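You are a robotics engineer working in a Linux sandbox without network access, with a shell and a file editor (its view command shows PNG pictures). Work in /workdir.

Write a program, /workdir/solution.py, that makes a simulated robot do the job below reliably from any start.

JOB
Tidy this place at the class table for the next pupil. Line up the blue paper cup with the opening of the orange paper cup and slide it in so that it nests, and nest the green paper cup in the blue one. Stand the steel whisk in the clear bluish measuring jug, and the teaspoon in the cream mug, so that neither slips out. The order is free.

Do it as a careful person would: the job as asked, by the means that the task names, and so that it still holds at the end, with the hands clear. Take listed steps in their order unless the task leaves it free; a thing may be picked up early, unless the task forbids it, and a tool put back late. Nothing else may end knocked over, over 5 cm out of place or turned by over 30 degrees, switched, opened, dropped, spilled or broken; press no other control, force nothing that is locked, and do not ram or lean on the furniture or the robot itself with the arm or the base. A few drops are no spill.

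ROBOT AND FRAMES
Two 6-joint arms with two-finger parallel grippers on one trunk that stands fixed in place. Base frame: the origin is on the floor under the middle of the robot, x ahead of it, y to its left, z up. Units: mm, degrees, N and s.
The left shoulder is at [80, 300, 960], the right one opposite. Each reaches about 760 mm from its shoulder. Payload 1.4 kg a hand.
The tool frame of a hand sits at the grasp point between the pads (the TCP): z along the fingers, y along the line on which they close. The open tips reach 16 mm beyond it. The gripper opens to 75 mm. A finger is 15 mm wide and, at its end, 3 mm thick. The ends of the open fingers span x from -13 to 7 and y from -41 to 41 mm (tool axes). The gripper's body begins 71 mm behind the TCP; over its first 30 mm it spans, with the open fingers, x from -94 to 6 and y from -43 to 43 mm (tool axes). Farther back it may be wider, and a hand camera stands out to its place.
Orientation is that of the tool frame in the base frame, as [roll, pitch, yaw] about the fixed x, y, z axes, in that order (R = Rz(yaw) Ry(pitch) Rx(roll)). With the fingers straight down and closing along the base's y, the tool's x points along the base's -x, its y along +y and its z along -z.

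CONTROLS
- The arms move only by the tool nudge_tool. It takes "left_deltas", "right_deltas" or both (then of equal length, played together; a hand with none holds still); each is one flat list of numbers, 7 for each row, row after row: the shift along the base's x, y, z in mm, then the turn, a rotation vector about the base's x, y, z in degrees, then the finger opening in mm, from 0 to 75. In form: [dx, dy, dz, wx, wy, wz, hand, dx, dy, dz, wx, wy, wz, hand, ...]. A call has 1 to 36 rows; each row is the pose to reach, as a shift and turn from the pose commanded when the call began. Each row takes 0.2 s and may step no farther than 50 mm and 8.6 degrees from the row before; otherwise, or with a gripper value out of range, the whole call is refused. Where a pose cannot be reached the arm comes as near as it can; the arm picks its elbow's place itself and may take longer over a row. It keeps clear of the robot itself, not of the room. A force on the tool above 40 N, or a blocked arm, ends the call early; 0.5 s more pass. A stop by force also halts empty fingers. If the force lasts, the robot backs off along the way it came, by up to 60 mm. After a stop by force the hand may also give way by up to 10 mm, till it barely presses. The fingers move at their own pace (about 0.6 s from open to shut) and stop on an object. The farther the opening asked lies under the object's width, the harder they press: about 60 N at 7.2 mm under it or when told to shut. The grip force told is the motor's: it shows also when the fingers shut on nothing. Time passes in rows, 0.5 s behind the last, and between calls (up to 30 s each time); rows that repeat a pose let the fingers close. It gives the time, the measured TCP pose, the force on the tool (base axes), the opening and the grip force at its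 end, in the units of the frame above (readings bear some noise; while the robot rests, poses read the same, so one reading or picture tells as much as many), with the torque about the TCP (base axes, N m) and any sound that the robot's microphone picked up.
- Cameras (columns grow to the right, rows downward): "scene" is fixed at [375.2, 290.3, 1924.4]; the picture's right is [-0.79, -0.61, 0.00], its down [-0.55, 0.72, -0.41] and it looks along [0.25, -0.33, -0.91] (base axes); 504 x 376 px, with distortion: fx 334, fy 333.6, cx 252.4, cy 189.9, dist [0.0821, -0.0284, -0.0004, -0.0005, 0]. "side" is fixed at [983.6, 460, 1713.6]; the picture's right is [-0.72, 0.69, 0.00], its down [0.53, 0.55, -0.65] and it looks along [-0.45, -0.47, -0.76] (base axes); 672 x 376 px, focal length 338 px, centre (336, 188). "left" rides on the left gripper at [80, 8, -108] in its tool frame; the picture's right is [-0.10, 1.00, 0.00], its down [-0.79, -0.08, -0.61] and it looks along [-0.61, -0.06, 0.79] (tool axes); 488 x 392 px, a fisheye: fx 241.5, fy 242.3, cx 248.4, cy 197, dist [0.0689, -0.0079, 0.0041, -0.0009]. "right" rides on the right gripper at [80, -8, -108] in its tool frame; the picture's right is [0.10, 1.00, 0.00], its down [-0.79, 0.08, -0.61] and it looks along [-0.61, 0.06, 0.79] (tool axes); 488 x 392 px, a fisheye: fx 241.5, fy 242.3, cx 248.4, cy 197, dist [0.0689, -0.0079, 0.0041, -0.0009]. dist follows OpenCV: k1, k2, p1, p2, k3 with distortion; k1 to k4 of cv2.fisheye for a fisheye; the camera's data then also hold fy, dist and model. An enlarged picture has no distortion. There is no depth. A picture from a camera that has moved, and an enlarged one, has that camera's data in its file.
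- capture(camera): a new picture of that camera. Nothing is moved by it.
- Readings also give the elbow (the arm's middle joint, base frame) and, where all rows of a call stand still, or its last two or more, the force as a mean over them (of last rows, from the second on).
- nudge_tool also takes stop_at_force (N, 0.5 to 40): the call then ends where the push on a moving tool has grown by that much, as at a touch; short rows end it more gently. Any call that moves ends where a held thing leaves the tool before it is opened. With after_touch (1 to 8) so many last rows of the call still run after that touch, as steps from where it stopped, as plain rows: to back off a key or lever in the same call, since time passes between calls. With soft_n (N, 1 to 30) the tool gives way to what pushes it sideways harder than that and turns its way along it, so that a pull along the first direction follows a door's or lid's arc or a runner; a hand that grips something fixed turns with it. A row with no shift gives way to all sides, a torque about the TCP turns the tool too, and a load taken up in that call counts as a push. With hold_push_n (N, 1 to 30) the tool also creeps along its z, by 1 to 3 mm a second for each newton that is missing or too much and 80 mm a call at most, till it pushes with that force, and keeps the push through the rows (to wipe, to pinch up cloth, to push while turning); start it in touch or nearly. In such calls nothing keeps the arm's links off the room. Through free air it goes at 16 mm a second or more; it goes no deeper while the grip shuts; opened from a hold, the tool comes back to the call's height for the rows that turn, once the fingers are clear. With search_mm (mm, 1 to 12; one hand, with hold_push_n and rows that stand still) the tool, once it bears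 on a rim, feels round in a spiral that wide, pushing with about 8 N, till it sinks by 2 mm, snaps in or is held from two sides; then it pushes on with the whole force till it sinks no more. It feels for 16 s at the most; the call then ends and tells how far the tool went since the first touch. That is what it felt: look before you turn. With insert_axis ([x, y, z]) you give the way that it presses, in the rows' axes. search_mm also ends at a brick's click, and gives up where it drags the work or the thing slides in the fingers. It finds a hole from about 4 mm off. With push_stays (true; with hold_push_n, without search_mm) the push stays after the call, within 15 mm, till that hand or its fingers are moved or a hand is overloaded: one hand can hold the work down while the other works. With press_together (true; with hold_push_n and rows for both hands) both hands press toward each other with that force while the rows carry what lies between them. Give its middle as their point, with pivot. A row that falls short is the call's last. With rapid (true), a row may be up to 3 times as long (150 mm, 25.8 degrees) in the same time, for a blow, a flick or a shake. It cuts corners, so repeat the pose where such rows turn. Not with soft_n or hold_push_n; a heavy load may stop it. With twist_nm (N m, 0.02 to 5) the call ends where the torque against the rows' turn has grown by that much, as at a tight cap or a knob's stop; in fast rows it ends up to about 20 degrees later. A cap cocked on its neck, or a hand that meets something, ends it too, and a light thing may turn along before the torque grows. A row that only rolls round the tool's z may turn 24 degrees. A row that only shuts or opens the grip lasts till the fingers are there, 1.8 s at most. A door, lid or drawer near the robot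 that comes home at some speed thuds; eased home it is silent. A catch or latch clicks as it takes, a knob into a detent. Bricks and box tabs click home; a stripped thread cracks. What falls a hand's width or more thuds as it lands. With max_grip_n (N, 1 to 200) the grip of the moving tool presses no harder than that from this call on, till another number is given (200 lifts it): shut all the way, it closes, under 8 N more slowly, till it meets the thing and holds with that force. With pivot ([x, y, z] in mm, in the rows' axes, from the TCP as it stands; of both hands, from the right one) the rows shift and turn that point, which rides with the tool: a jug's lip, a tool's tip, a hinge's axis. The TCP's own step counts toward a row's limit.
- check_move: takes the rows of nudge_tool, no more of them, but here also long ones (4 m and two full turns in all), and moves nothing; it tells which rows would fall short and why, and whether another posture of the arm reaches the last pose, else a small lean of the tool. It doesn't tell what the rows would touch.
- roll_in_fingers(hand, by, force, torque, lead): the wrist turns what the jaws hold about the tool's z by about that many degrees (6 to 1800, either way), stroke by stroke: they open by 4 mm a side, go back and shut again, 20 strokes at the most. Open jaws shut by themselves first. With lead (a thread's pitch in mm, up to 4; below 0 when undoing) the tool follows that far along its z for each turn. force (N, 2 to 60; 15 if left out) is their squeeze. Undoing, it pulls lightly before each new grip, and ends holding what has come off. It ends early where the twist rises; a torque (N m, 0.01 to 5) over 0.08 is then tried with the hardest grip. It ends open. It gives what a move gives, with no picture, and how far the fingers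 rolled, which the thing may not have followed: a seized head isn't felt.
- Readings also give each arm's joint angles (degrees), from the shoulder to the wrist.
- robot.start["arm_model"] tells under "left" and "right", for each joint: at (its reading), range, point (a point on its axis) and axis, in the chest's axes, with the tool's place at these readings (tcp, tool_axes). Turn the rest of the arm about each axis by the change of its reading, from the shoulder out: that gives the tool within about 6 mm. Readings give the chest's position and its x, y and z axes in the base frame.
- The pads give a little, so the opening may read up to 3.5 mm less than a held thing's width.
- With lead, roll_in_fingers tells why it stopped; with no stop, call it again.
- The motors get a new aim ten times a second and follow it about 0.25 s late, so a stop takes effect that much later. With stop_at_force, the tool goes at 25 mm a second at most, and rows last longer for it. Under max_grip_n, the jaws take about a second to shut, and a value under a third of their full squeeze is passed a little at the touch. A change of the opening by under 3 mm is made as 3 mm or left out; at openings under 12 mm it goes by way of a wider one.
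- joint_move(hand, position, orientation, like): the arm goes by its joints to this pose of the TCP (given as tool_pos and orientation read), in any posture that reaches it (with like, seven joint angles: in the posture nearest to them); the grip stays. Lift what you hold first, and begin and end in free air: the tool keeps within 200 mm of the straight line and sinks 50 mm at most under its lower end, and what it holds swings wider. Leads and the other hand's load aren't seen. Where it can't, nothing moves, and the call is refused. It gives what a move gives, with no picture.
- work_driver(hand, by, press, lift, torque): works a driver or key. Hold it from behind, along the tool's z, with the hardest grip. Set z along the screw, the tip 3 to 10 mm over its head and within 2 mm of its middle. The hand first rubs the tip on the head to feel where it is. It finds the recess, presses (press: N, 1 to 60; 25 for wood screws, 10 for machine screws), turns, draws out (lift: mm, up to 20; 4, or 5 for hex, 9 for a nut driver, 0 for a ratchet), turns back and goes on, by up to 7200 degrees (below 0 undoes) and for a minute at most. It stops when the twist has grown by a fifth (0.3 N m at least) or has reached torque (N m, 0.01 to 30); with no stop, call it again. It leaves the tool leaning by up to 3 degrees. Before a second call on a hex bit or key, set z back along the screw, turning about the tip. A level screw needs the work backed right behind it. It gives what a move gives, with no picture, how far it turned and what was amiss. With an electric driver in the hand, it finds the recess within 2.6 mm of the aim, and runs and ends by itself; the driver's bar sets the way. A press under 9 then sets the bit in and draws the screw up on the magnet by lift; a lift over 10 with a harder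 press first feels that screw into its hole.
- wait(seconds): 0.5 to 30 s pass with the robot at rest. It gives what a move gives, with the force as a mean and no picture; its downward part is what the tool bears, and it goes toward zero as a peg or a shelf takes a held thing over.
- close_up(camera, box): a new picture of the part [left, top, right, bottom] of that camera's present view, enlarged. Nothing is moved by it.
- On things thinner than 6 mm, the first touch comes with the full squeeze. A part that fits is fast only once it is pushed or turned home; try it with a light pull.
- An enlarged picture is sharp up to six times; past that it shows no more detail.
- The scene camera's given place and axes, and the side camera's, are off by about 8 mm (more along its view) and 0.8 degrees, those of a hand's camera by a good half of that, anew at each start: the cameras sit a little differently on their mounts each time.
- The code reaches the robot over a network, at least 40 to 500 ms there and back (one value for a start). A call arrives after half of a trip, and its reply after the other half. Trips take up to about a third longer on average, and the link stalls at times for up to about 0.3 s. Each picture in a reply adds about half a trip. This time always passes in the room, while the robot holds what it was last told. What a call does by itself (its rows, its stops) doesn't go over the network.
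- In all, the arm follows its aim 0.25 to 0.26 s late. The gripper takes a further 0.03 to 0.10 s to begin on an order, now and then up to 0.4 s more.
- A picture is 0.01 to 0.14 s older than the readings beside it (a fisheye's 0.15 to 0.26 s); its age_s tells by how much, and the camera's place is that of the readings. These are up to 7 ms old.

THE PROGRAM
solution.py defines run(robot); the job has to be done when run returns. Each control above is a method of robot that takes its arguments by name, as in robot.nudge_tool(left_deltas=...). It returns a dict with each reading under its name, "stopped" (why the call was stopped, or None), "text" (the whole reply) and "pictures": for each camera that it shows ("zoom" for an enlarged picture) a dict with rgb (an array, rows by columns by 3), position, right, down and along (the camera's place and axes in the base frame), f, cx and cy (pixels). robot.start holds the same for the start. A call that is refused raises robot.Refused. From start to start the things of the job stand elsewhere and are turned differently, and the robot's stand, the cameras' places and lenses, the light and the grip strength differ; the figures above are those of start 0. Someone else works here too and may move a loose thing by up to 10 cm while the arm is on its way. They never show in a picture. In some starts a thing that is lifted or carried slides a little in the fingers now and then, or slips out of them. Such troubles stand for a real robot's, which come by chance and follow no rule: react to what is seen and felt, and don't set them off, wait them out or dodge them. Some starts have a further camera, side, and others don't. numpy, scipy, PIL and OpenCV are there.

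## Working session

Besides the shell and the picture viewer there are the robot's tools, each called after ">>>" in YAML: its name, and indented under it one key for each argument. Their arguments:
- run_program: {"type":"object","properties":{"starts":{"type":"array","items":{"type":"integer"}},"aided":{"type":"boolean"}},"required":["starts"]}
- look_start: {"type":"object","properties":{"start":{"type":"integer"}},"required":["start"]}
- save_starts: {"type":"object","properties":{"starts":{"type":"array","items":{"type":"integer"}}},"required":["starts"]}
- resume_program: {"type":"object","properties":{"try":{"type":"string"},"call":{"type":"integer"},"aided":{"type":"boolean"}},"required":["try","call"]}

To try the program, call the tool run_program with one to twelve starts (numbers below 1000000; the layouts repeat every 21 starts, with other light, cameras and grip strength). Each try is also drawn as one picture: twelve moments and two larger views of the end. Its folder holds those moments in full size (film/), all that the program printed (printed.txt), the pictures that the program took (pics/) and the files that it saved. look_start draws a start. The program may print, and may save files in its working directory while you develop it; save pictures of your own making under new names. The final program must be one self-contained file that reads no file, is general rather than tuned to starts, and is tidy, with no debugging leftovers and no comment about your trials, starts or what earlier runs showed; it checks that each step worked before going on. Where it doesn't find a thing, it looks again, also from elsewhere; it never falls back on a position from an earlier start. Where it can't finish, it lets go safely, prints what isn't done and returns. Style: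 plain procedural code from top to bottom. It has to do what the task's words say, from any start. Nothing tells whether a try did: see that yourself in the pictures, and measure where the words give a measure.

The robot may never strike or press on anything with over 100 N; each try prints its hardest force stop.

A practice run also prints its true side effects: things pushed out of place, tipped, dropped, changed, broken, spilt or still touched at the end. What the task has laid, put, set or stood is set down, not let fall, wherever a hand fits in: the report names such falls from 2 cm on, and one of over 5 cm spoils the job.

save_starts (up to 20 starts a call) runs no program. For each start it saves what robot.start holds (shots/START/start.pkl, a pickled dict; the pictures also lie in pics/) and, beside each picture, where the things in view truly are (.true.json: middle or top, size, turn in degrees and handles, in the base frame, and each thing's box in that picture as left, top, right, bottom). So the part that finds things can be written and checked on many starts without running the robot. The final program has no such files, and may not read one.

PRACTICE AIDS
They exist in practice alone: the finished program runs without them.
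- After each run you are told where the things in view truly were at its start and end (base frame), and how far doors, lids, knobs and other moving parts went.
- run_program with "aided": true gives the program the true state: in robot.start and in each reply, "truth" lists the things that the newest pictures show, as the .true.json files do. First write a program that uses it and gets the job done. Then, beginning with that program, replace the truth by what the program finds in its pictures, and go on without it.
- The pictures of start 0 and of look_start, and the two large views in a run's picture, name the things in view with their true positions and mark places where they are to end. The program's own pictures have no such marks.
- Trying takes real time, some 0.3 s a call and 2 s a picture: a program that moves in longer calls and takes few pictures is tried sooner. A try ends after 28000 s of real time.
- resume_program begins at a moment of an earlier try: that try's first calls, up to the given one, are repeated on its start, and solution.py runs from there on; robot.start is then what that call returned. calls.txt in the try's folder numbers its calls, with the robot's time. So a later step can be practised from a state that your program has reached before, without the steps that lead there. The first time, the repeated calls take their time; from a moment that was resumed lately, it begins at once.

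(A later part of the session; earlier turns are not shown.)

```bash
cd /workdir && ls && cat src/10_geom.py && cat src/20_arm.py
```

```text
cal_005_start2.pkl
cal_005_start7.pkl
dev.py
fit.py
fit2.py
mk.sh
mont.py
pics
reg.py
reg_005_start2.pkl
reg_005_start7.pkl
runs
shots
solution.py
src
start0
t.py
tools_list.py
truecam.py
v
"""Nest three paper cups, stand a whisk in a jug and a teaspoon in a mug.

The program first calibrates the arms against the overhead camera by matching hand
camera pictures to a map of the table. It then finds each thing by its shape, plans
reachable and collision-free moves, looks again just before each grasp and release,
and checks the result of every step. Lengths are in mm and angles in degrees.
"""
from itertools import product
from types import SimpleNamespace

import cv2
import numpy as np
from scipy.optimize import least_squares

UP = np.array([0.0, 0.0, 1.0])
HANDS = ("left", "right")
SIDE = {"left": 1, "right": -1}

# The table top and the part of it that is searched (x from, x to, y from, y to).
TABLE = 851.0
AREA = (230, 960, -640, 640)


# ---------------------------------------------------------------- geometry

def unit(v):
    return np.asarray(v, float) / max(np.linalg.norm(v), 1e-9)


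def cross(a, b):
    return np.array([a[1] * b[2] - a[2] * b[1], a[2] * b[0] - a[0] * b[2], a[0] * b[1] - a[1] * b[0]])


def turn(vector):
    """Rotation matrix of a rotation vector."""
    return cv2.Rodrigues(np.radians(np.asarray(vector, float)))[0]


def turn_of(matrix):
    """Rotation vector of a rotation matrix."""
    return np.degrees(cv2.Rodrigues(matrix)[0].ravel())


def heading(azimuth):
    return np.array([np.cos(np.radians(azimuth)), np.sin(np.radians(azimuth)), 0.0])


def azimuth_of(v):
    return np.degrees(np.arctan2(v[1], v[0]))


def angle_between(a, b):
    return np.degrees(np.arccos(np.clip(unit(a) @ unit(b), -1, 1)))


def aim(azimuth, pitch, roll=0.0):
    """Tool axes with the fingers toward the azimuth, pitched down from level."""
    y = heading(azimuth + 90)
    z = turn(y * pitch) @ heading(azimuth)
    return np.column_stack([cross(y, z), y, z]) @ turn([0, 0, roll])


def blend(a, b, share):
    """The pose that lies the given share of the way from pose a to pose b."""
    return a[0] + (b[0] - a[0]) * share, turn(turn_of(b[1] @ a[1].T) * share) @ a[1]


def blur(image, sigma):
    return cv2.GaussianBlur(image, (0, 0), sigma)


def disc(radius):
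    return cv2.getStructuringElement(cv2.MORPH_ELLIPSE, (2 * radius + 1, 2 * radius + 1))


# ---------------------------------------------------------------- cameras

def picture_of(reply):
    return with_axes(next(iter(reply["pictures"].values())))


def with_axes(picture):
    u, _, vt = np.linalg.svd(np.column_stack([picture["right"], picture["down"], picture["along"]]))
    return dict(picture, position=np.asarray(picture["position"], float), axes=u @ vt)


def shifted(camera, error):
    """The camera turned by error[:3] and moved by error[3:]."""
    return dict(camera, axes=turn(error[:3]) @ camera["axes"], position=camera["position"] + error[3:])


def project(camera, points):
    """Pixels of points of the base frame."""
    local = (np.asarray(points, float) - camera["position"]) @ camera["axes"]
    x, y, z = local[..., 0], local[..., 1], local[..., 2]
    if camera.get("model") == "fisheye":
        r = np.maximum(np.hypot(x, y), 1e-9)
        angle = np.minimum(np.arctan2(r, z), 1.6)
        gain = angle * fisheye_gain(camera, angle) / r
        x, y = x * gain, y * gain
    else:
        x, y = x / np.maximum(z, 1), y / np.maximum(z, 1)
        if camera.get("model") == "radial":
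            x, y = distort(camera, x, y)
    return np.stack([camera["cx"] + camera["f"] * x, camera["cy"] + camera.get("fy", camera["f"]) * y], -1)


def fisheye_gain(camera, angle):
    k, a2 = camera["dist"], angle * angle
    return 1 + a2 * (k[0] + a2 * (k[1] + a2 * (k[2] + a2 * k[3])))


def distort(camera, x, y):
    k1, k2, p1, p2, k3 = camera["dist"]
    r2 = np.minimum(x * x + y * y, 2)
    gain = 1 + r2 * (k1 + r2 * (k2 + r2 * k3))
    return (x * gain + 2 * p1 * x * y + p2 * (r2 + 2 * x * x),
            y * gain + 2 * p2 * x * y + p1 * (r2 + 2 * y * y))


def sight_lines(camera, pixels):
    """Directions (base frame) through pixels of a fisheye or an undistorted picture."""
    x = (pixels[..., 0] - camera["cx"]) / camera["f"]
    y = (pixels[..., 1] - camera["cy"]) / camera.get("fy", camera["f"])
    z = np.ones_like(x)
    if camera.get("model") == "fisheye":
        r = angle = np.maximum(np.hypot(x, y), 1e-9)
        for _ in range(6):
            angle = r / fisheye_gain(camera, angle)
        z = r / np.tan(angle)
    lines = np.stack([x, y, z], -1)
    return lines / np.linalg.norm(lines, axis=-1, keepdims=True) @ camera["axes"].T


def on_level(origin, lines, height):
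    """Where sight lines meet the level plane at this height."""
    return origin + lines * ((height - origin[2]) / np.minimum(lines[..., 2:], -0.01))


def pixel_grid(camera):
    rows, columns = camera["rgb"].shape[:2]
    return np.stack(np.meshgrid(np.arange(columns), np.arange(rows)), -1).astype(float)


def level_grid(box, height, step=1.0):
    """Points of a level plane; rows run along x and columns along y."""
    x, y = np.meshgrid(np.arange(box[0], box[1], step), np.arange(box[2], box[3], step), indexing="ij")
    return np.stack([x, y, np.full_like(x, height)], -1)


def sample(camera, points, image):
    """Values of an image of this camera at a 2-d array of points, and which are in view."""
    pixels = project(camera, points).astype(np.float32)
    u, v = pixels[..., 0], pixels[..., 1]
    inside = (u >= 0) & (u <= image.shape[1] - 1) & (v >= 0) & (v <= image.shape[0] - 1)
    return cv2.remap(image, u, v, cv2.INTER_LINEAR, borderMode=cv2.BORDER_REPLICATE), inside


def paleness(rgb):
    """Near 1 for white and grey, near 0.3 for the orange mats, whatever the brightness."""
    rgb = rgb.astype(np.float32) + 8
    return (rgb[..., 1] + rgb[..., 2]) / (2 * rgb[..., 0])


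# ---------------------------------------------------------------- arm model

# Link lengths, the forearm's fixed bend and the TCP's place beside and beyond the wrist.
HIP, UPPER_ARM, FOREARM, WRIST, BEND = 20.0, 264.0, 252.3, 74.0, 13.77
TCP_ASIDE, TCP_BEYOND = 44.0, 166.3
JOINTS = [0, 1, 3, 4, 5, 6]
# How far each joint gives under gravity, in degrees per metre of lever (the last: its play).
SAG = np.array([0.0, 0.9, 1.1, 5.0, 10.0, 0.3])
# Expected size of an arm's errors: joint offsets, base turn and shift, camera turn and shift.
ARM_SPREAD = np.array([0.7, 0.8, 1.2, 5, 0.7, 2] + [0.7, 0.9, 0.5, 20, 6, 12] + [0.5] * 3 + [5] * 3)


def describe_arm(start, hand):
    model = start["arm_model"][hand]
    base = np.array(model["point"][0]) * [1, 1, 0] + start["chest position"]
    camera = with_axes(start["pictures"][hand])
    position, axes = read_pose(start, hand)
    limits = np.array(model["range"], float)[JOINTS]
    limits[2, 0] = BEND + 8
    return SimpleNamespace(
        hand=hand, side=SIDE[hand], base=base, limits=limits, error=np.zeros(18),
        lens=((camera["position"] - position) @ axes, axes.T @ camera["axes"]),
        grip=75.0, tips=None, held=None)


def read_pose(reading, hand):
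    roll, pitch, yaw = reading[hand + "_orientation"]
    axes = turn([0, 0, yaw]) @ turn([0, pitch, 0]) @ turn([roll, 0, 0])
    return np.array(reading[hand + "_tool_pos"], float), axes


def ideal_chain(arm, q):
    """Shoulder, elbow, wrist, wrist crossing and TCP, and the tool's axes, of a faultless arm."""
    out = heading(-arm.side * q[0])
    angles = np.radians([q[1], q[1] + q[2] - BEND, q[1] + q[2] + q[3], q[1] + q[2] + q[3] + 90])
    upper, fore, link, x0 = np.outer(np.sin(angles), out) + np.outer(np.cos(angles), UP)
    swing, roll = np.radians([arm.side * (q[4] - 90), -arm.side * q[5]])
    z = link * np.cos(swing) + cross(UP, out) * np.sin(swing)
    x = x0 * np.cos(roll) + cross(z, x0) * np.sin(roll)
    links = [arm.base + HIP * out, UPPER_ARM * upper, FOREARM * fore, WRIST * link, TCP_ASIDE * x + TCP_BEYOND * z]
    return np.cumsum(links, 0), np.column_stack([x, cross(z, x), z])


def ideal_joints(arm, position, axes):
    """Joint angles of a faultless arm for a pose; out of reach shows as a straight elbow."""
    x, z = axes[:, 0], axes[:, 2]
    centre = position - TCP_ASIDE * x - TCP_BEYOND * z - arm.base
    azimuth = azimuth_of(centre)
    out = heading(azimuth)
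    link = np.arctan2(z @ out, z[2]) % (2 * np.pi)
    swing = np.arcsin(np.clip(z @ cross(UP, out), -1, 1))
    reach, rise = centre @ out - HIP - WRIST * np.sin(link), centre[2] - WRIST * np.cos(link)
    cosine = (reach ** 2 + rise ** 2 - UPPER_ARM ** 2 - FOREARM ** 2) / (2 * UPPER_ARM * FOREARM)
    elbow = np.arccos(np.clip(cosine, -1, 1))
    shoulder = np.arctan2(reach, rise) - np.arctan2(FOREARM * np.sin(elbow), UPPER_ARM + FOREARM * np.cos(elbow))
    x0 = out * np.cos(link) - UP * np.sin(link)
    roll = np.arctan2(x @ cross(z, x0), x @ x0)
    shoulder, elbow, link, swing, roll = np.degrees([shoulder, elbow, link, swing, roll])
    return np.array([-arm.side * azimuth, shoulder, elbow + BEND, link - shoulder - elbow - BEND,
                     90 + arm.side * swing, -arm.side * roll])


def joint_slip(arm, q):
    """True joint angles less those that the motors read."""
    (shoulder, elbow, wrist, centre, _), axes = ideal_chain(arm, q)
    out, hand = heading(-arm.side * q[0]), centre + 70 * axes[:, 2]
    swing_lever = 70 * arm.side * np.sin(np.radians(arm.side * (q[4] - 90))) * (centre - wrist)[2] / WRIST
    levers = np.array([0, (centre - shoulder) @ out, (centre - elbow) @ out, (hand - wrist) @ out, swing_lever, 0]) / 1000
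    levers[5] = np.tanh(arm.side * axes[2, 1] * 5)
    return arm.error[:6] + SAG * levers


def chain(arm, q):
    """Like ideal_chain, for true joint angles on the arm's true base."""
    points, axes = ideal_chain(arm, q)
    tilt = turn(arm.error[6:9])
    return (points - arm.base) @ tilt.T + arm.base + arm.error[9:12], tilt @ axes


def pose_at(arm, q):
    points, axes = chain(arm, q)
    return points[-1], axes


def joints_for(arm, pose):
    """True joint angles for a true pose."""
    tilt = turn(arm.error[6:9])
    return ideal_joints(arm, (pose[0] - arm.base - arm.error[9:12]) @ tilt + arm.base, tilt.T @ pose[1])


def true_joints(arm, pose_read):
    q = ideal_joints(arm, *pose_read)
    return q + joint_slip(arm, q)


def pose_to_command(arm, q):
    points, axes = ideal_chain(arm, q - joint_slip(arm, q - arm.error[:6]))
    return points[-1], axes


def joint_room(arm, q):
    """Degrees left to the nearest joint limit."""
    q = q - arm.error[:6]
    return min((q - arm.limits[:, 0]).min(), (arm.limits[:, 1] - q).min())


def camera_on(arm, pose, picture):
    """The picture's camera as it truly sits on a hand at this pose."""
    return dict(picture, position=pose[0] + pose[1] @ (arm.lens[0] + arm.error[15:18]),
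                axes=pose[1] @ turn(arm.error[12:15]) @ arm.lens[1])


def true_camera(arm, picture):
    axes = picture["axes"] @ arm.lens[1].T
    q = true_joints(arm, (picture["position"] - axes @ arm.lens[0], axes))
    return camera_on(arm, pose_at(arm, q), picture)


# ---------------------------------------------------------------- moving

def joints_now(s, arm):
    return true_joints(arm, read_pose(s.reading, arm.hand))


def pose_now(s, arm):
    return pose_at(arm, joints_now(s, arm))


def send(s, arm, rows, **options):
    """Play rows of (shift, turn); gives the reason of a stop, if there was one."""
    flat = [float(v) for shift, rotation in rows for v in (*shift, *rotation, arm.grip)]
    s.reading = s.robot.nudge_tool(**{arm.hand + "_deltas": flat}, **options)
    return s.reading["stopped"]


def follow(s, arm, postures, pace=40.0, **options):
    """Go through these postures by the joints, at about pace mm a row."""
    q, poses = joints_now(s, arm), [read_pose(s.reading, arm.hand)]
    fine = [a + (b - a) * share for a, b in zip([q] + postures, postures)
            for share in np.linspace(0, 1, 2 + int(np.abs(b - a).max() / 0.5))[1:]]
    last = poses[0]
    for pose in (pose_to_command(arm, f) for f in fine):
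        if (np.linalg.norm(pose[0] - poses[-1][0]) > pace
                or np.linalg.norm(turn_of(pose[1] @ poses[-1][1].T)) > min(pace / 4, 8)):
            poses.append(last)
        last = pose
    poses.append(last)
    for first in range(0, len(poses) - 1, 18):
        origin = poses[first]
        rows = [(p - origin[0], turn_of(r @ origin[1].T)) for p, r in poses[first + 1:first + 19]]
        stopped = send(s, arm, rows, **options)
        if stopped:
            return stopped
    return None


def settle(s, arm, q, within=1.2, tries=4):
    """Work off the lag of the soft joints until the hand is at this posture."""
    for _ in range(tries):
        (p, r), (p_now, r_now) = pose_at(arm, q), pose_now(s, arm)
        if np.linalg.norm(p - p_now) < within and np.linalg.norm(turn_of(r @ r_now.T)) < within:
            return None
        stopped = follow(s, arm, [q], 15)
        if stopped:
            return stopped
    return None


def set_grip(s, arm, opening, **options):
    arm.grip = float(opening)
    send(s, arm, [(np.zeros(3), np.zeros(3))] * 3, **options)
    return s.reading[arm.hand + "_grip_width"]
```

```bash
cd /workdir && cat src/30_calib.py && cat src/exp3.py src/devwrap.py mk.sh dev.py
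```

```text
# ---------------------------------------------------------------- calibration

SCENE_SPREAD = np.array([0.5, 0.5, 0.3, 5, 5, 10])
# The corner of an open fingertip that stands out in the hand camera's picture (tool axes).
FINGERTIPS = np.array([[3.0, -39.5, 16.0], [3.0, 39.5, 16.0]])
# Views of the table for the left hand (x, y, z, azimuth, pitch, roll); the right mirrors them.
CALIBRATION_VIEWS = [
    (440, 170, 1080, -20, 65, 0), (480, 230, 1075, -10, 60, 80), (660, 160, 1075, -5, 28, 85),
    (610, 130, 1070, -15, 42, 0), (470, 0, 1075, -25, 45, -80), (400, 60, 1075, -65, 50, -15)]
PARKED = np.array([-62.0, -12, 82, 72, 90, 0])


def scene_camera(s, picture):
    return shifted(picture, s.scene_error)


def zoom(s, middle, width, height):
    """An enlarged part of the overhead picture, as it is taken (uncorrected)."""
    rows, columns = s.scene["rgb"].shape[:2]
    width, height = min(width, columns), min(height, rows)
    left, top = np.clip(middle[0] - width / 2, 0, columns - width), np.clip(middle[1] - height / 2, 0, rows - height)
    return picture_of(s.robot.close_up(camera="scene", box=[int(v) for v in (left, top, left + width, top + height)]))


def photograph_table(s):
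    """Overlapping overhead pictures of the work area, at about a pixel per millimetre."""
    rows, columns = s.scene["rgb"].shape[:2]
    pixels = project(s.scene, level_grid((AREA[0] + 80, AREA[1] - 80, AREA[2] + 120, AREA[3] - 120), TABLE, 25))
    pixels = pixels[(pixels > 0).all(-1) & (pixels < [columns, rows]).all(-1)]
    size = np.array([columns, rows]) * s.scene["f"] / (s.scene["position"][2] - TABLE + 100)
    low, high = pixels.min(0), pixels.max(0)
    counts = np.maximum(np.ceil((high - low - 0.1 * size) / (0.9 * size)), 1).astype(int)
    middles = [np.linspace(a + w / 2, b - w / 2, n) for a, b, w, n in zip(low, high, size, counts)]
    return [zoom(s, middle, *size) for middle in product(*middles)
            if (np.abs(pixels - middle) < 0.42 * size).all(-1).sum() > 8]


def mosaic(cameras, points):
    """The pictures laid over these points, with their exposures evened out, and what is covered."""
    total, weight = np.zeros(points.shape, np.float32), np.zeros(points.shape[:2], np.float32)
    for camera in cameras:
        colour, inside = sample(camera, points, camera["rgb"])
        colour, shared = colour.astype(np.float32) + 1, inside & (weight > 0)
        if shared.sum() > 500:
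            colour *= np.median(total[shared] / weight[shared][:, None] / colour[shared], 0)
        share = np.minimum(cv2.distanceTransform(inside.astype(np.uint8), cv2.DIST_L2, 3), 30)
        total += colour * share[..., None]
        weight += share
    return total / np.maximum(weight, 1e-6)[..., None], weight > 0


def mat_pixels(rgb):
    return (paleness(rgb) < 0.56) & (rgb[..., 0] > 70) & (rgb[..., 1] < 0.56 * rgb[..., 0])


def map_table(s):
    """A top view of the mats' print, against which the hand cameras find their places."""
    rgb, covered = mosaic([scene_camera(s, tile) for tile in s.tiles], level_grid(AREA, TABLE))
    mats = cv2.morphologyEx((mat_pixels(rgb) & covered).astype(np.uint8), cv2.MORPH_OPEN, disc(3))
    usable = cv2.dilate(cv2.morphologyEx(mats, cv2.MORPH_CLOSE, disc(7)), disc(5)) & covered
    s.table = SimpleNamespace(print=blur(np.minimum(paleness(rgb), 0.75), 0.8), usable=usable.astype(np.uint8),
                              camera=scene_camera(s, s.scene), error=s.scene_error.copy())


def contrast(image, mask, sigma):
    """The image's detail at one scale, evened out to the same strength everywhere."""
    mask = mask.astype(np.float32)

    def mean(values, width):
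        return blur(values * mask, width) / (blur(mask, width) + 1e-3)

    detail = mean(image, sigma) - mean(image, 2.5 * sigma)
    return detail / np.sqrt(mean(detail * detail, 5 * sigma) + 0.008 ** 2) * mask


def lit_pixels(picture):
    return cv2.erode((picture["rgb"].max(-1) > 60).astype(np.uint8), disc(2))


def seen_sharply(camera, points):
    """Table points that are near enough, and not seen at too flat an angle."""
    return ((points - camera["position"]) ** 2).sum(-1) < 1200 * (camera["position"][2] - TABLE)


def rough_places(s, camera, pivot, wide):
    """The likeliest errors of a hand camera's place, by sliding its top view over the table map."""
    step, reach = 2, 30 if wide else 10
    grid = level_grid(AREA, TABLE, step)[reach:-reach, reach:-reach]
    table = contrast(cv2.resize(s.table.print, None, fx=1 / step, fy=1 / step, interpolation=cv2.INTER_AREA),
                     s.table.usable[::step, ::step], 1.2)
    image = np.dstack([np.minimum(paleness(camera["rgb"]), 0.75), lit_pixels(camera)]).astype(np.float32)
    sideways, found = unit(cross(UP, pivot - s.arms["left"].base * [1, np.sign(pivot[1]) or 1, 1])), []
    tries = product(np.arange(-10, 11, 2.5), (-2.5, 0, 2.5), (-16, 0, 16)) if wide else product((-1.5, 0, 1.5), [0], [0])
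    for tilt, twist, lift in tries:
        rotation = sideways * tilt + UP * twist
        lever = camera["position"] - pivot
        error = np.r_[rotation, turn(rotation) @ lever - lever + UP * lift]
        view, inside = sample(shifted(camera, error), grid, image)
        mask = inside & (view[..., 1] > 0.9) & seen_sharply(camera, grid)
        scores = cv2.matchTemplate(table, contrast(view[..., 0], mask, 1.2), cv2.TM_CCORR)
        _, score, _, (column, row) = cv2.minMaxLoc(scores)
        found.append((score, error + np.array([0, 0, 0, row - reach, column - reach, 0]) * step))
    return [error for _, error in sorted(found, key=lambda f: -f[0])[:3 if wide else 1]]


def match_patches(s, camera, lines, sigma):
    """Pair patches of a hand picture with the table map: pixels, table points and their weights."""
    points = on_level(camera["position"], lines @ camera["axes"].T, TABLE)
    u, v = (points[..., 1] - AREA[2]).astype(np.float32), (points[..., 0] - AREA[0]).astype(np.float32)
    mask = cv2.remap(s.table.usable, u, v, cv2.INTER_NEAREST) & lit_pixels(camera) & seen_sharply(camera, points)
    expected = contrast(cv2.remap(s.table.print, u, v, cv2.INTER_LINEAR), mask, sigma)
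    seen = contrast(np.minimum(paleness(camera["rgb"]), 0.75), mask, sigma)
    core = cv2.erode(mask, disc(1))
    slope_v, slope_u = np.gradient((expected + seen) / 2) * core

    def cells(values):
        return cv2.blur(values.astype(np.float32), (21, 21))[8::16, 8::16]

    likeness = cells(expected * seen) / np.sqrt(cells(expected ** 2) * cells(seen ** 2) + 1e-3)
    keep = (likeness > (0.6 if sigma < 1.2 else 0.25)) & (cells(core) > 0.4)
    slopes = (slope_u, slope_v)
    tensor = np.stack([np.stack([cells(a * b)[keep] for a in slopes], -1) for b in slopes], -1)
    pull = np.stack([cells(a * (expected - seen))[keep] for a in slopes], -1)
    size = np.trace(tensor, axis1=1, axis2=2)[:, None, None] + 1e-9
    tensor, pull = tensor / size + 0.01 * np.eye(2), pull / size[:, 0]
    pixels = pixel_grid(camera)[8::16, 8::16][keep] + np.linalg.solve(tensor, pull[..., None])[..., 0]
    return pixels, points[8::16, 8::16][keep], np.linalg.cholesky(tensor) * likeness[keep][:, None, None] ** 2


def patch_misfit(camera, pixels, points, weights):
    return np.einsum("ni,nij->nj", project(camera, points) - pixels, weights)


def register(s, arm, picture, wide):
    """Match a hand picture to the table map; gives the patches that agree, or None."""
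    camera = true_camera(arm, picture)
    lines = sight_lines(dict(camera, axes=np.eye(3)), pixel_grid(camera))
    pivot, best = camera["position"] - camera["axes"] @ arm.lens[1].T @ arm.lens[0], None
    for error in rough_places(s, camera, pivot, wide):
        for sigma in (3, 3, 2, 2, 2, 1.3, 1.3, 0.9, 0.9):
            patches = match_patches(s, shifted(camera, error), lines, sigma)
            if len(patches[0]) < 10:
                break
            error = least_squares(
                lambda e, e0=error: np.r_[patch_misfit(shifted(camera, e), *patches).ravel(), (e - e0) / [3, 3, 3, 10, 10, 10]],
                error, loss="soft_l1", f_scale=0.3 * sigma, max_nfev=8).x
        else:
            agree = np.linalg.norm(patch_misfit(shifted(camera, error), *patches), axis=1) < 0.5
            if agree.sum() >= 40 and (best is None or agree.sum() > len(best[0])):
                best = [part[agree] for part in patches]
    if best is None:
        return None
    lines = (best[1] - s.table.camera["position"]) @ s.table.camera["axes"]
    return SimpleNamespace(arm=arm, picture=picture, pixels=best[0], scene_lines=lines, weights=best[2])


def find_fingertips(arm, pictures):
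    """Pixels of the open fingertips: the tops of the two wedges that never show the mat's colour."""
    rgb = np.array([blur(picture["rgb"].astype(np.float32), 0.6) for picture in pictures])
    redness = (rgb[..., 0] - rgb[..., 2]).max(0)
    tips = []
    for u, v in project(camera_on(arm, (np.zeros(3), np.eye(3)), pictures[0]), FINGERTIPS).astype(int):
        window = redness[v - 22:v + 36, u - 24:u + 25]
        _, labels = cv2.connectedComponents((window < 0.5 * np.percentile(window, 70)).astype(np.uint8))
        finger = np.bincount(labels[-1], minlength=2)[1:].argmax() + 1
        rows, columns = np.nonzero(labels == finger)
        if len(rows) < 40 or rows.min() == 0 or (rows < rows.min() + 4).sum() > 30:
            return None
        top = rows < rows.min() + 2
        tips.append([u - 24 + columns[top].mean(), v - 22 + rows.min() - 0.5])
    return np.array(tips)


def view_misfit(s, view):
    scene = scene_camera(s, s.scene)
    points = on_level(scene["position"], view.scene_lines @ scene["axes"].T, TABLE)
    return patch_misfit(true_camera(view.arm, view.picture), view.pixels, points, view.weights)


def adjust(s):
    """Fit the errors of the overhead camera and of both arms to all registered views."""
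    spread = np.r_[SCENE_SPREAD, ARM_SPREAD, ARM_SPREAD]

    def misfit(values):
        s.scene_error, s.arms["left"].error, s.arms["right"].error = np.split(values * spread, [6, 24])
        parts = [values] + [view_misfit(s, view).ravel() / 1.5 for view in s.views]
        for arm in s.arms.values():
            if arm.tips is not None:
                camera = camera_on(arm, (np.zeros(3), np.eye(3)), s.first[arm.hand])
                parts.append((project(camera, FINGERTIPS) - arm.tips).ravel() / 0.7)
        return np.concatenate(parts)

    start = np.r_[s.scene_error, s.arms["left"].error, s.arms["right"].error] / spread
    misfit(least_squares(misfit, start, method="lm", max_nfev=400).x)


def parked(arm):
    return PARKED + arm.error[:6]


def raise_hands(s):
    """Lift both hands straight up, tipping them no more than their reach needs, and swing them aside."""
    for arm in s.arms.values():
        position, axes = pose_now(s, arm)
        sideways, path = unit(cross(position - arm.base, UP)), []
        for lift in range(20, 201, 20):
            tipped = [joints_for(arm, (position + UP * lift, turn(sideways * tip) @ axes)) for tip in range(60)]
            path += [q for q in tipped if joint_room(arm, q) > 4][:1]
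        follow(s, arm, path + [parked(arm)])


def calibrate(s, arm):
    """Look at the mats from several postures and fit the arm's errors; tells whether it worked."""
    pictures = []
    for x, y, z, azimuth, pitch, roll in CALIBRATION_VIEWS:
        q = joints_for(arm, (np.array([x, y * arm.side, z]), aim(azimuth * arm.side, pitch, roll * arm.side)))
        q = np.clip(q, arm.limits[:, 0] + 3, arm.limits[:, 1] - 10)
        follow(s, arm, [q])
        pictures.append(hand_picture(s, arm))
        known = sum(view.arm is arm for view in s.views)
        view = register(s, arm, pictures[-1], wide=known < 1) or register(s, arm, pictures[-1], wide=True)
        if view:
            s.views.append(view)
            adjust(s)
    arm.tips = find_fingertips(arm, pictures)
    adjust(s)
    follow(s, arm, [parked(arm)])
    return sum(view.arm is arm for view in s.views) >= 3


def hand_picture(s, arm):
    s.reading = s.robot.wait(seconds=0.5)
    return picture_of(s.robot.capture(camera=arm.hand))


def begin(robot):
    start = robot.start
    return SimpleNamespace(
        robot=robot, reading=start, scene=with_axes(start["pictures"]["scene"]), scene_error=np.zeros(6),
        first={hand: with_axes(start["pictures"][hand]) for hand in HANDS},
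        arms={hand: describe_arm(start, hand) for hand in HANDS}, views=[], things={})
def run(robot):
    s=begin(robot)
    raise_hands(s)
    s.tiles=photograph_table(s); map_table(s)
    for arm in s.arms.values():
        ok=calibrate(s,arm); map_table(s)
        print(arm.hand,ok,arm.error,arm.tips)
    print([(len(v.pixels),round(float(np.sqrt((view_misfit(s,v)**2).sum(1).mean())),2)) for v in s.views],len(s.tiles),s.scene_error)
    s.truth=robot.start.get('truth')
    keep(s)


# ---- development wrapper
import pickle as _pk, time as _time, traceback as _tb
np.set_printoptions(suppress=True, linewidth=200, precision=1)
CALLS = []
def _wrap(robot):
    w = SimpleNamespace(start=robot.start, Refused=robot.Refused)
    CALLS.append(('start', {}, robot.start))
    def make(name):
        def f(**kw):
            r = getattr(robot, name)(**kw); CALLS.append((name, kw, r)); return r
        return f
    for name in ('nudge_tool', 'capture', 'close_up', 'wait', 'check_move', 'joint_move'):
        setattr(w, name, make(name))
    return w
def keep(s, name='state.pkl'):
    r = s.robot; s.robot = None; _pk.dump(s, open(name, 'wb')); s.robot = r
    print('kept', name, 'after call', len(CALLS) - 1)
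def restore(robot, name):
    s = _pk.load(open(name, 'rb')); s.robot = robot
    s.reading = robot.wait(seconds=0.5)
    return s
_run = run
def run(robot):
    try:
        _run(_wrap(robot))
    except Exception:
        _tb.print_exc()
    finally:
        _pk.dump(CALLS, open('calls.pkl', 'wb'))
#!/bin/bash
# mk.sh expfile : dev build
cd /workdir; cat src/[1-8]0_*.py $1 src/devwrap.py > solution.py
import glob,pickle,time,sys,json
for f in sorted(glob.glob('/workdir/src/[1-9]0_*.py')): exec(compile(open(f).read(),f,'exec'))
np.set_printoptions(suppress=True,linewidth=200,precision=2)
sys.path.insert(0,'/workdir')
from mont import mont
def save(name,im): cv2.imwrite(name,np.ascontiguousarray(np.clip(im,0,255).astype(np.uint8)[...,::-1] if im.ndim==3 else np.clip(im,0,255).astype(np.uint8)))
def fresh(start):
    return SimpleNamespace(reading=start,scene=with_axes(start['pictures']['scene']),first={h:with_axes(start['pictures'][h]) for h in HANDS},arms={h:describe_arm(start,h) for h in HANDS},scene_error=np.zeros(6),views=[],things={})
```

View /workdir/start0/pics/000_scene.png

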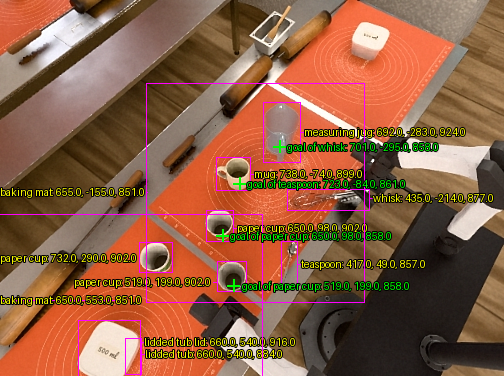

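View /workdir/start0/pics/000_side.png

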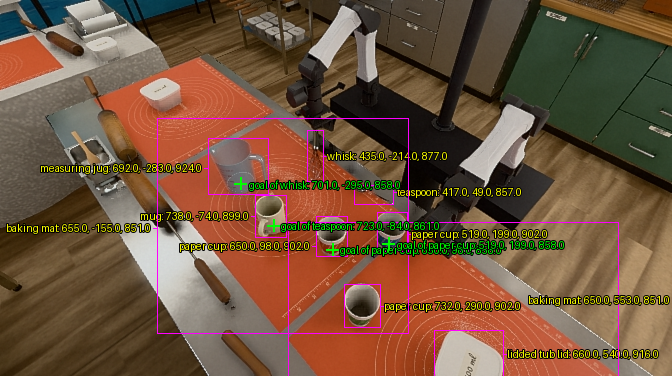

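```bash
cd /workdir && ls runs runs/006_start0 shots/0 && python3 -c "
import json
for t in json.load(open('shots/0/pics/000_scene.true.json')) if False else []: print(t)
" ; ls shots/0/* | head -20; cat runs/006_start0/printed.txt | head -30; cat mont.py
```

```text
runs:
002_start1
003_start1
004_start9
005_start2
005_start7
006_start0
006_start10
006_start15
006_start19
006_start3
006_start5
006_start6
006_start8

runs/006_start0:
calls.pkl
calls.txt
film
film.png
pics
printed.txt
solution.py
state.pkl

shots/0:
pics
start.pkl
shots/0/start.pkl

shots/0/pics:
000_left.json
000_left.png
000_left.true.json
000_right.json
000_right.png
000_right.true.json
000_scene.json
000_scene.png
000_scene.true.json
000_side.json
000_side.png
000_side.true.json
left True [-0.5 -0.5 -0.7 -0.4 -2.7 -1.   0.5 -0.3  0.2  3.9 -4.  -6.  -0.3 -0.6 -0.6  6.9  2.7 -7. ] [[181.  177.5]
 [301.8 168.5]]
right True [ -0.4  -0.3  -1.6   2.8  -2.7   5.3  -0.8  -0.3  -0.2   9.8  -5.1 -11.4   0.1  -0.5  -0.3  -2.4  -2.1   2.4] [[185.5 164.5]
 [317.1 175.5]]
[(115, 0.44), (98, 0.77), (108, 0.66), (81, 0.68), (136, 0.43), (63, 0.34), (141, 0.29), (119, 0.46), (106, 0.52), (50, 0.65), (125, 0.35), (90, 0.31)] 9 [  0.4   0.3  -0.1  -0.6   1.3 -12.9]
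kept state.pkl after call 49
import cv2,sys,numpy as np
def mont(files,out,cols,scale=1.0,labels=None):
    ims=[cv2.imread(f) if isinstance(f,str) else f for f in files]
    ims=[cv2.resize(i,None,fx=scale,fy=scale,interpolation=cv2.INTER_CUBIC if scale>1 else cv2.INTER_AREA) for i in ims]
    h=max(i.shape[0] for i in ims);w=max(i.shape[1] for i in ims)
    rows=(len(ims)+cols-1)//cols
    M=np.zeros((rows*h,cols*w,3),np.uint8)
    for k,i in enumerate(ims):
        i=i.copy()
        if labels: cv2.putText(i,str(labels[k]),(4,16),0,0.55,(0,255,255),2)
        M[k//cols*h:k//cols*h+i.shape[0],k%cols*w:k%cols*w+i.shape[1]]=i
    cv2.imwrite(out,M)
if __name__=='__main__':
    out=sys.argv[1];cols=int(sys.argv[2]);scale=float(sys.argv[3])
    mont(sys.argv[4:],out,cols,scale,[f.split('/')[-1][:-4] for f in sys.argv[4:]])
```

```bash
cd /workdir && cat > pool.py <<'EOF'
exec(open('dev.py').read())
from scipy.sparse import lil_matrix
S=[pickle.load(open(f'runs/006_start{n}/state.pkl','rb')) for n in (0,3,5,6,8,10,15,19)]
for n in (2,7):
    try:
        S.append(pickle.load(open(f'cal_005_start{n}.pkl','rb')))
    except Exception as e: print(e)
for s in S: print(len(s.views),[a.tips is not None for a in s.arms.values()], s.arms['left'].error)
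print(S[0].truth)
EOF
OMP_NUM_THREADS=1 python3 pool.py
```

```text
12 [True, True] [-0.5  -0.46 -0.68 -0.3  -2.67 -1.05  0.57 -0.41  0.25  0.28  3.19 -6.7  -0.29 -0.73 -0.65  7.07  2.76 -7.03]
12 [True, True] [ 0.02 -0.25 -1.08 -1.06 -1.49  1.38  0.6  -0.34 -0.01  0.03  4.   -4.32 -0.11 -0.25 -0.43 -3.81 -3.92 -2.93]
12 [True, True] [ -0.29   0.5   -2.77   3.24  -1.64  -2.82   0.56   0.08   0.15 -10.97   4.62  -9.32  -0.08   0.17  -0.13  -2.63   0.28   1.53]
12 [True, True] [  0.2   -0.36  -1.53   2.34  -0.33  -0.12   0.77  -0.4   -0.1   14.2    1.46 -10.77   0.46  -0.24   0.44  -3.89   2.52   3.46]
11 [True, True] [ -0.48  -0.05  -1.8    0.22  -0.94   6.55   0.45  -1.07   0.24  -0.7    2.22 -11.79   0.47  -0.11   0.03   1.92  -2.3   -2.96]
12 [True, True] [-0.3  -0.28 -1.24 -0.31 -1.6  -0.41  0.67 -0.34  0.16 -8.07  1.86 -5.6  -0.46 -0.66 -0.17 -0.32  1.35  1.55]
12 [True, True] [ 0.18 -0.23 -0.72  0.02  1.47 -1.53  0.47 -0.95 -0.09 -3.5   1.23 -8.1  -0.03  0.23  0.63 -0.23  2.87 -4.49]
12 [True, True] [-0.18 -0.1  -1.48  0.49 -0.89 -0.67  0.62 -0.53  0.09 -3.22 -0.82 -7.95 -0.14 -0.12  0.8   4.14  2.82 -4.98]
28 [False, False] [-0.22  0.23 -0.68 -2.67  0.01  1.33  0.28 -0.92  0.11 -3.58  2.43 -2.16 -0.76 -0.42 -0.    4.89 -3.39 -5.9 ]
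28 [False, False] [ -0.12   0.09   0.21  -1.95  -0.43  -1.63   0.28  -1.03   0.06 -19.64  -3.88   0.65   0.15  -0.18  -0.04   3.02   6.75   0.04]
[{'name': 'paper cup', 'centre': [519.0, 199.0, 902.0], 'size': [82.0, 78.0, 100.0], 'yaw': -97.0, 'tilt': 0, 'foot_top_z': [851.0, 952.0]}, {'name': 'paper cup', 'centre': [650.0, 98.0, 902.0], 'size': [82.0, 78.0, 100.0], 'yaw': 20.0, 'tilt': 0, 'foot_top_z': [851.0, 952.0]}, {'name': 'paper cup', 'centre': [732.0, 290.0, 902.0], 'size': [82.0, 78.0, 100.0], 'yaw': -148.0, 'tilt': 0, 'foot_top_z': [851.0, 952.0]}, {'name': 'whisk', 'centre': [435.0, -214.0, 877.0], 'size': [289.0, 56.0, 53.0], 'yaw': 48.0, 'tilt': 1, 'foot_top_z': [850.0, 905.0], 'handles': [[383.0, -275.0, 864.0]]}, {'name': 'measuring jug', 'centre': [692.0, -283.0, 924.0], 'size': [173.0, 120.0, 145.0], 'yaw': 127.0, 'tilt': 0, 'foot_top_z': [851.0, 996.0], 'handles': [[644.0, -219.0, 931.0]]}, {'name': 'teaspoon', 'centre': [417.0, 49.0, 857.0], 'size': [140.0, 29.0, 14.0], 'yaw': -71.0, 'tilt': 8, 'foot_top_z': [848.0, 866.0], 'handles': [[411.0, 67.0, 857.0]]}, {'name': 'mug', 'centre': [738.0, -74.0, 899.0], 'size': [116.0, 78.0, 95.0], 'yaw': 31.0, 'tilt': 0, 'foot_top_z': [851.0, 946.0], 'handles': [[784.0, -47.0, 907.0]]}, {'name': 'lidded tub', 'centre': [660.0, 540.0, 884.0], 'size': [122.0, 122.0, 65.0], 'yaw': -164.0, 'tilt': 0, 'foot_top_z': [851.0, 917.0]}, {'name': 'lidded tub lid', 'centre': [660.0, 540.0, 916.0], 'size': [130.0, 130.0, 10.0], 'yaw': -164.0, 'tilt': 0, 'foot_top_z': [911.0, 920.0]}, {'name': 'baking mat', 'centre': [650.0, 553.0, 851.0], 'corners': [[400.0, 208.0, 851.0], [900.0, 208.0, 851.0], [900.0, 898.0, 851.0], [400.0, 898.0, 851.0]], 'top_z': 851.0, 'own_corners': [[400.0, 898.0, 851.0], [400.0, 208.0, 851.0], [900.0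, 208.0, 851.0], [900.0, 898.0, 851.0]], 'lies_open': 1.0}, {'name': 'baking mat', 'centre': [655.0, -155.0, 851.0], 'corners': [[405.0, -495.0, 851.0], [905.0, -495.0, 851.0], [905.0, 185.0, 851.0], [405.0, 185.0, 851.0]], 'top_z': 851.0, 'own_corners': [[405.0, 185.0, 851.0], [405.0, -495.0, 851.0], [905.0, -495.0, 851.0], [905.0, 185.0, 851.0]], 'lies_open': 1.0}, {'name': 'sealed glove box', 'centre': [470.0, -330.0, 512.0], 'size': [220.0, 115.0, 65.0], 'yaw': -85.0, 'tilt': 0, 'foot_top_z': [480.0, 545.0]}]
```

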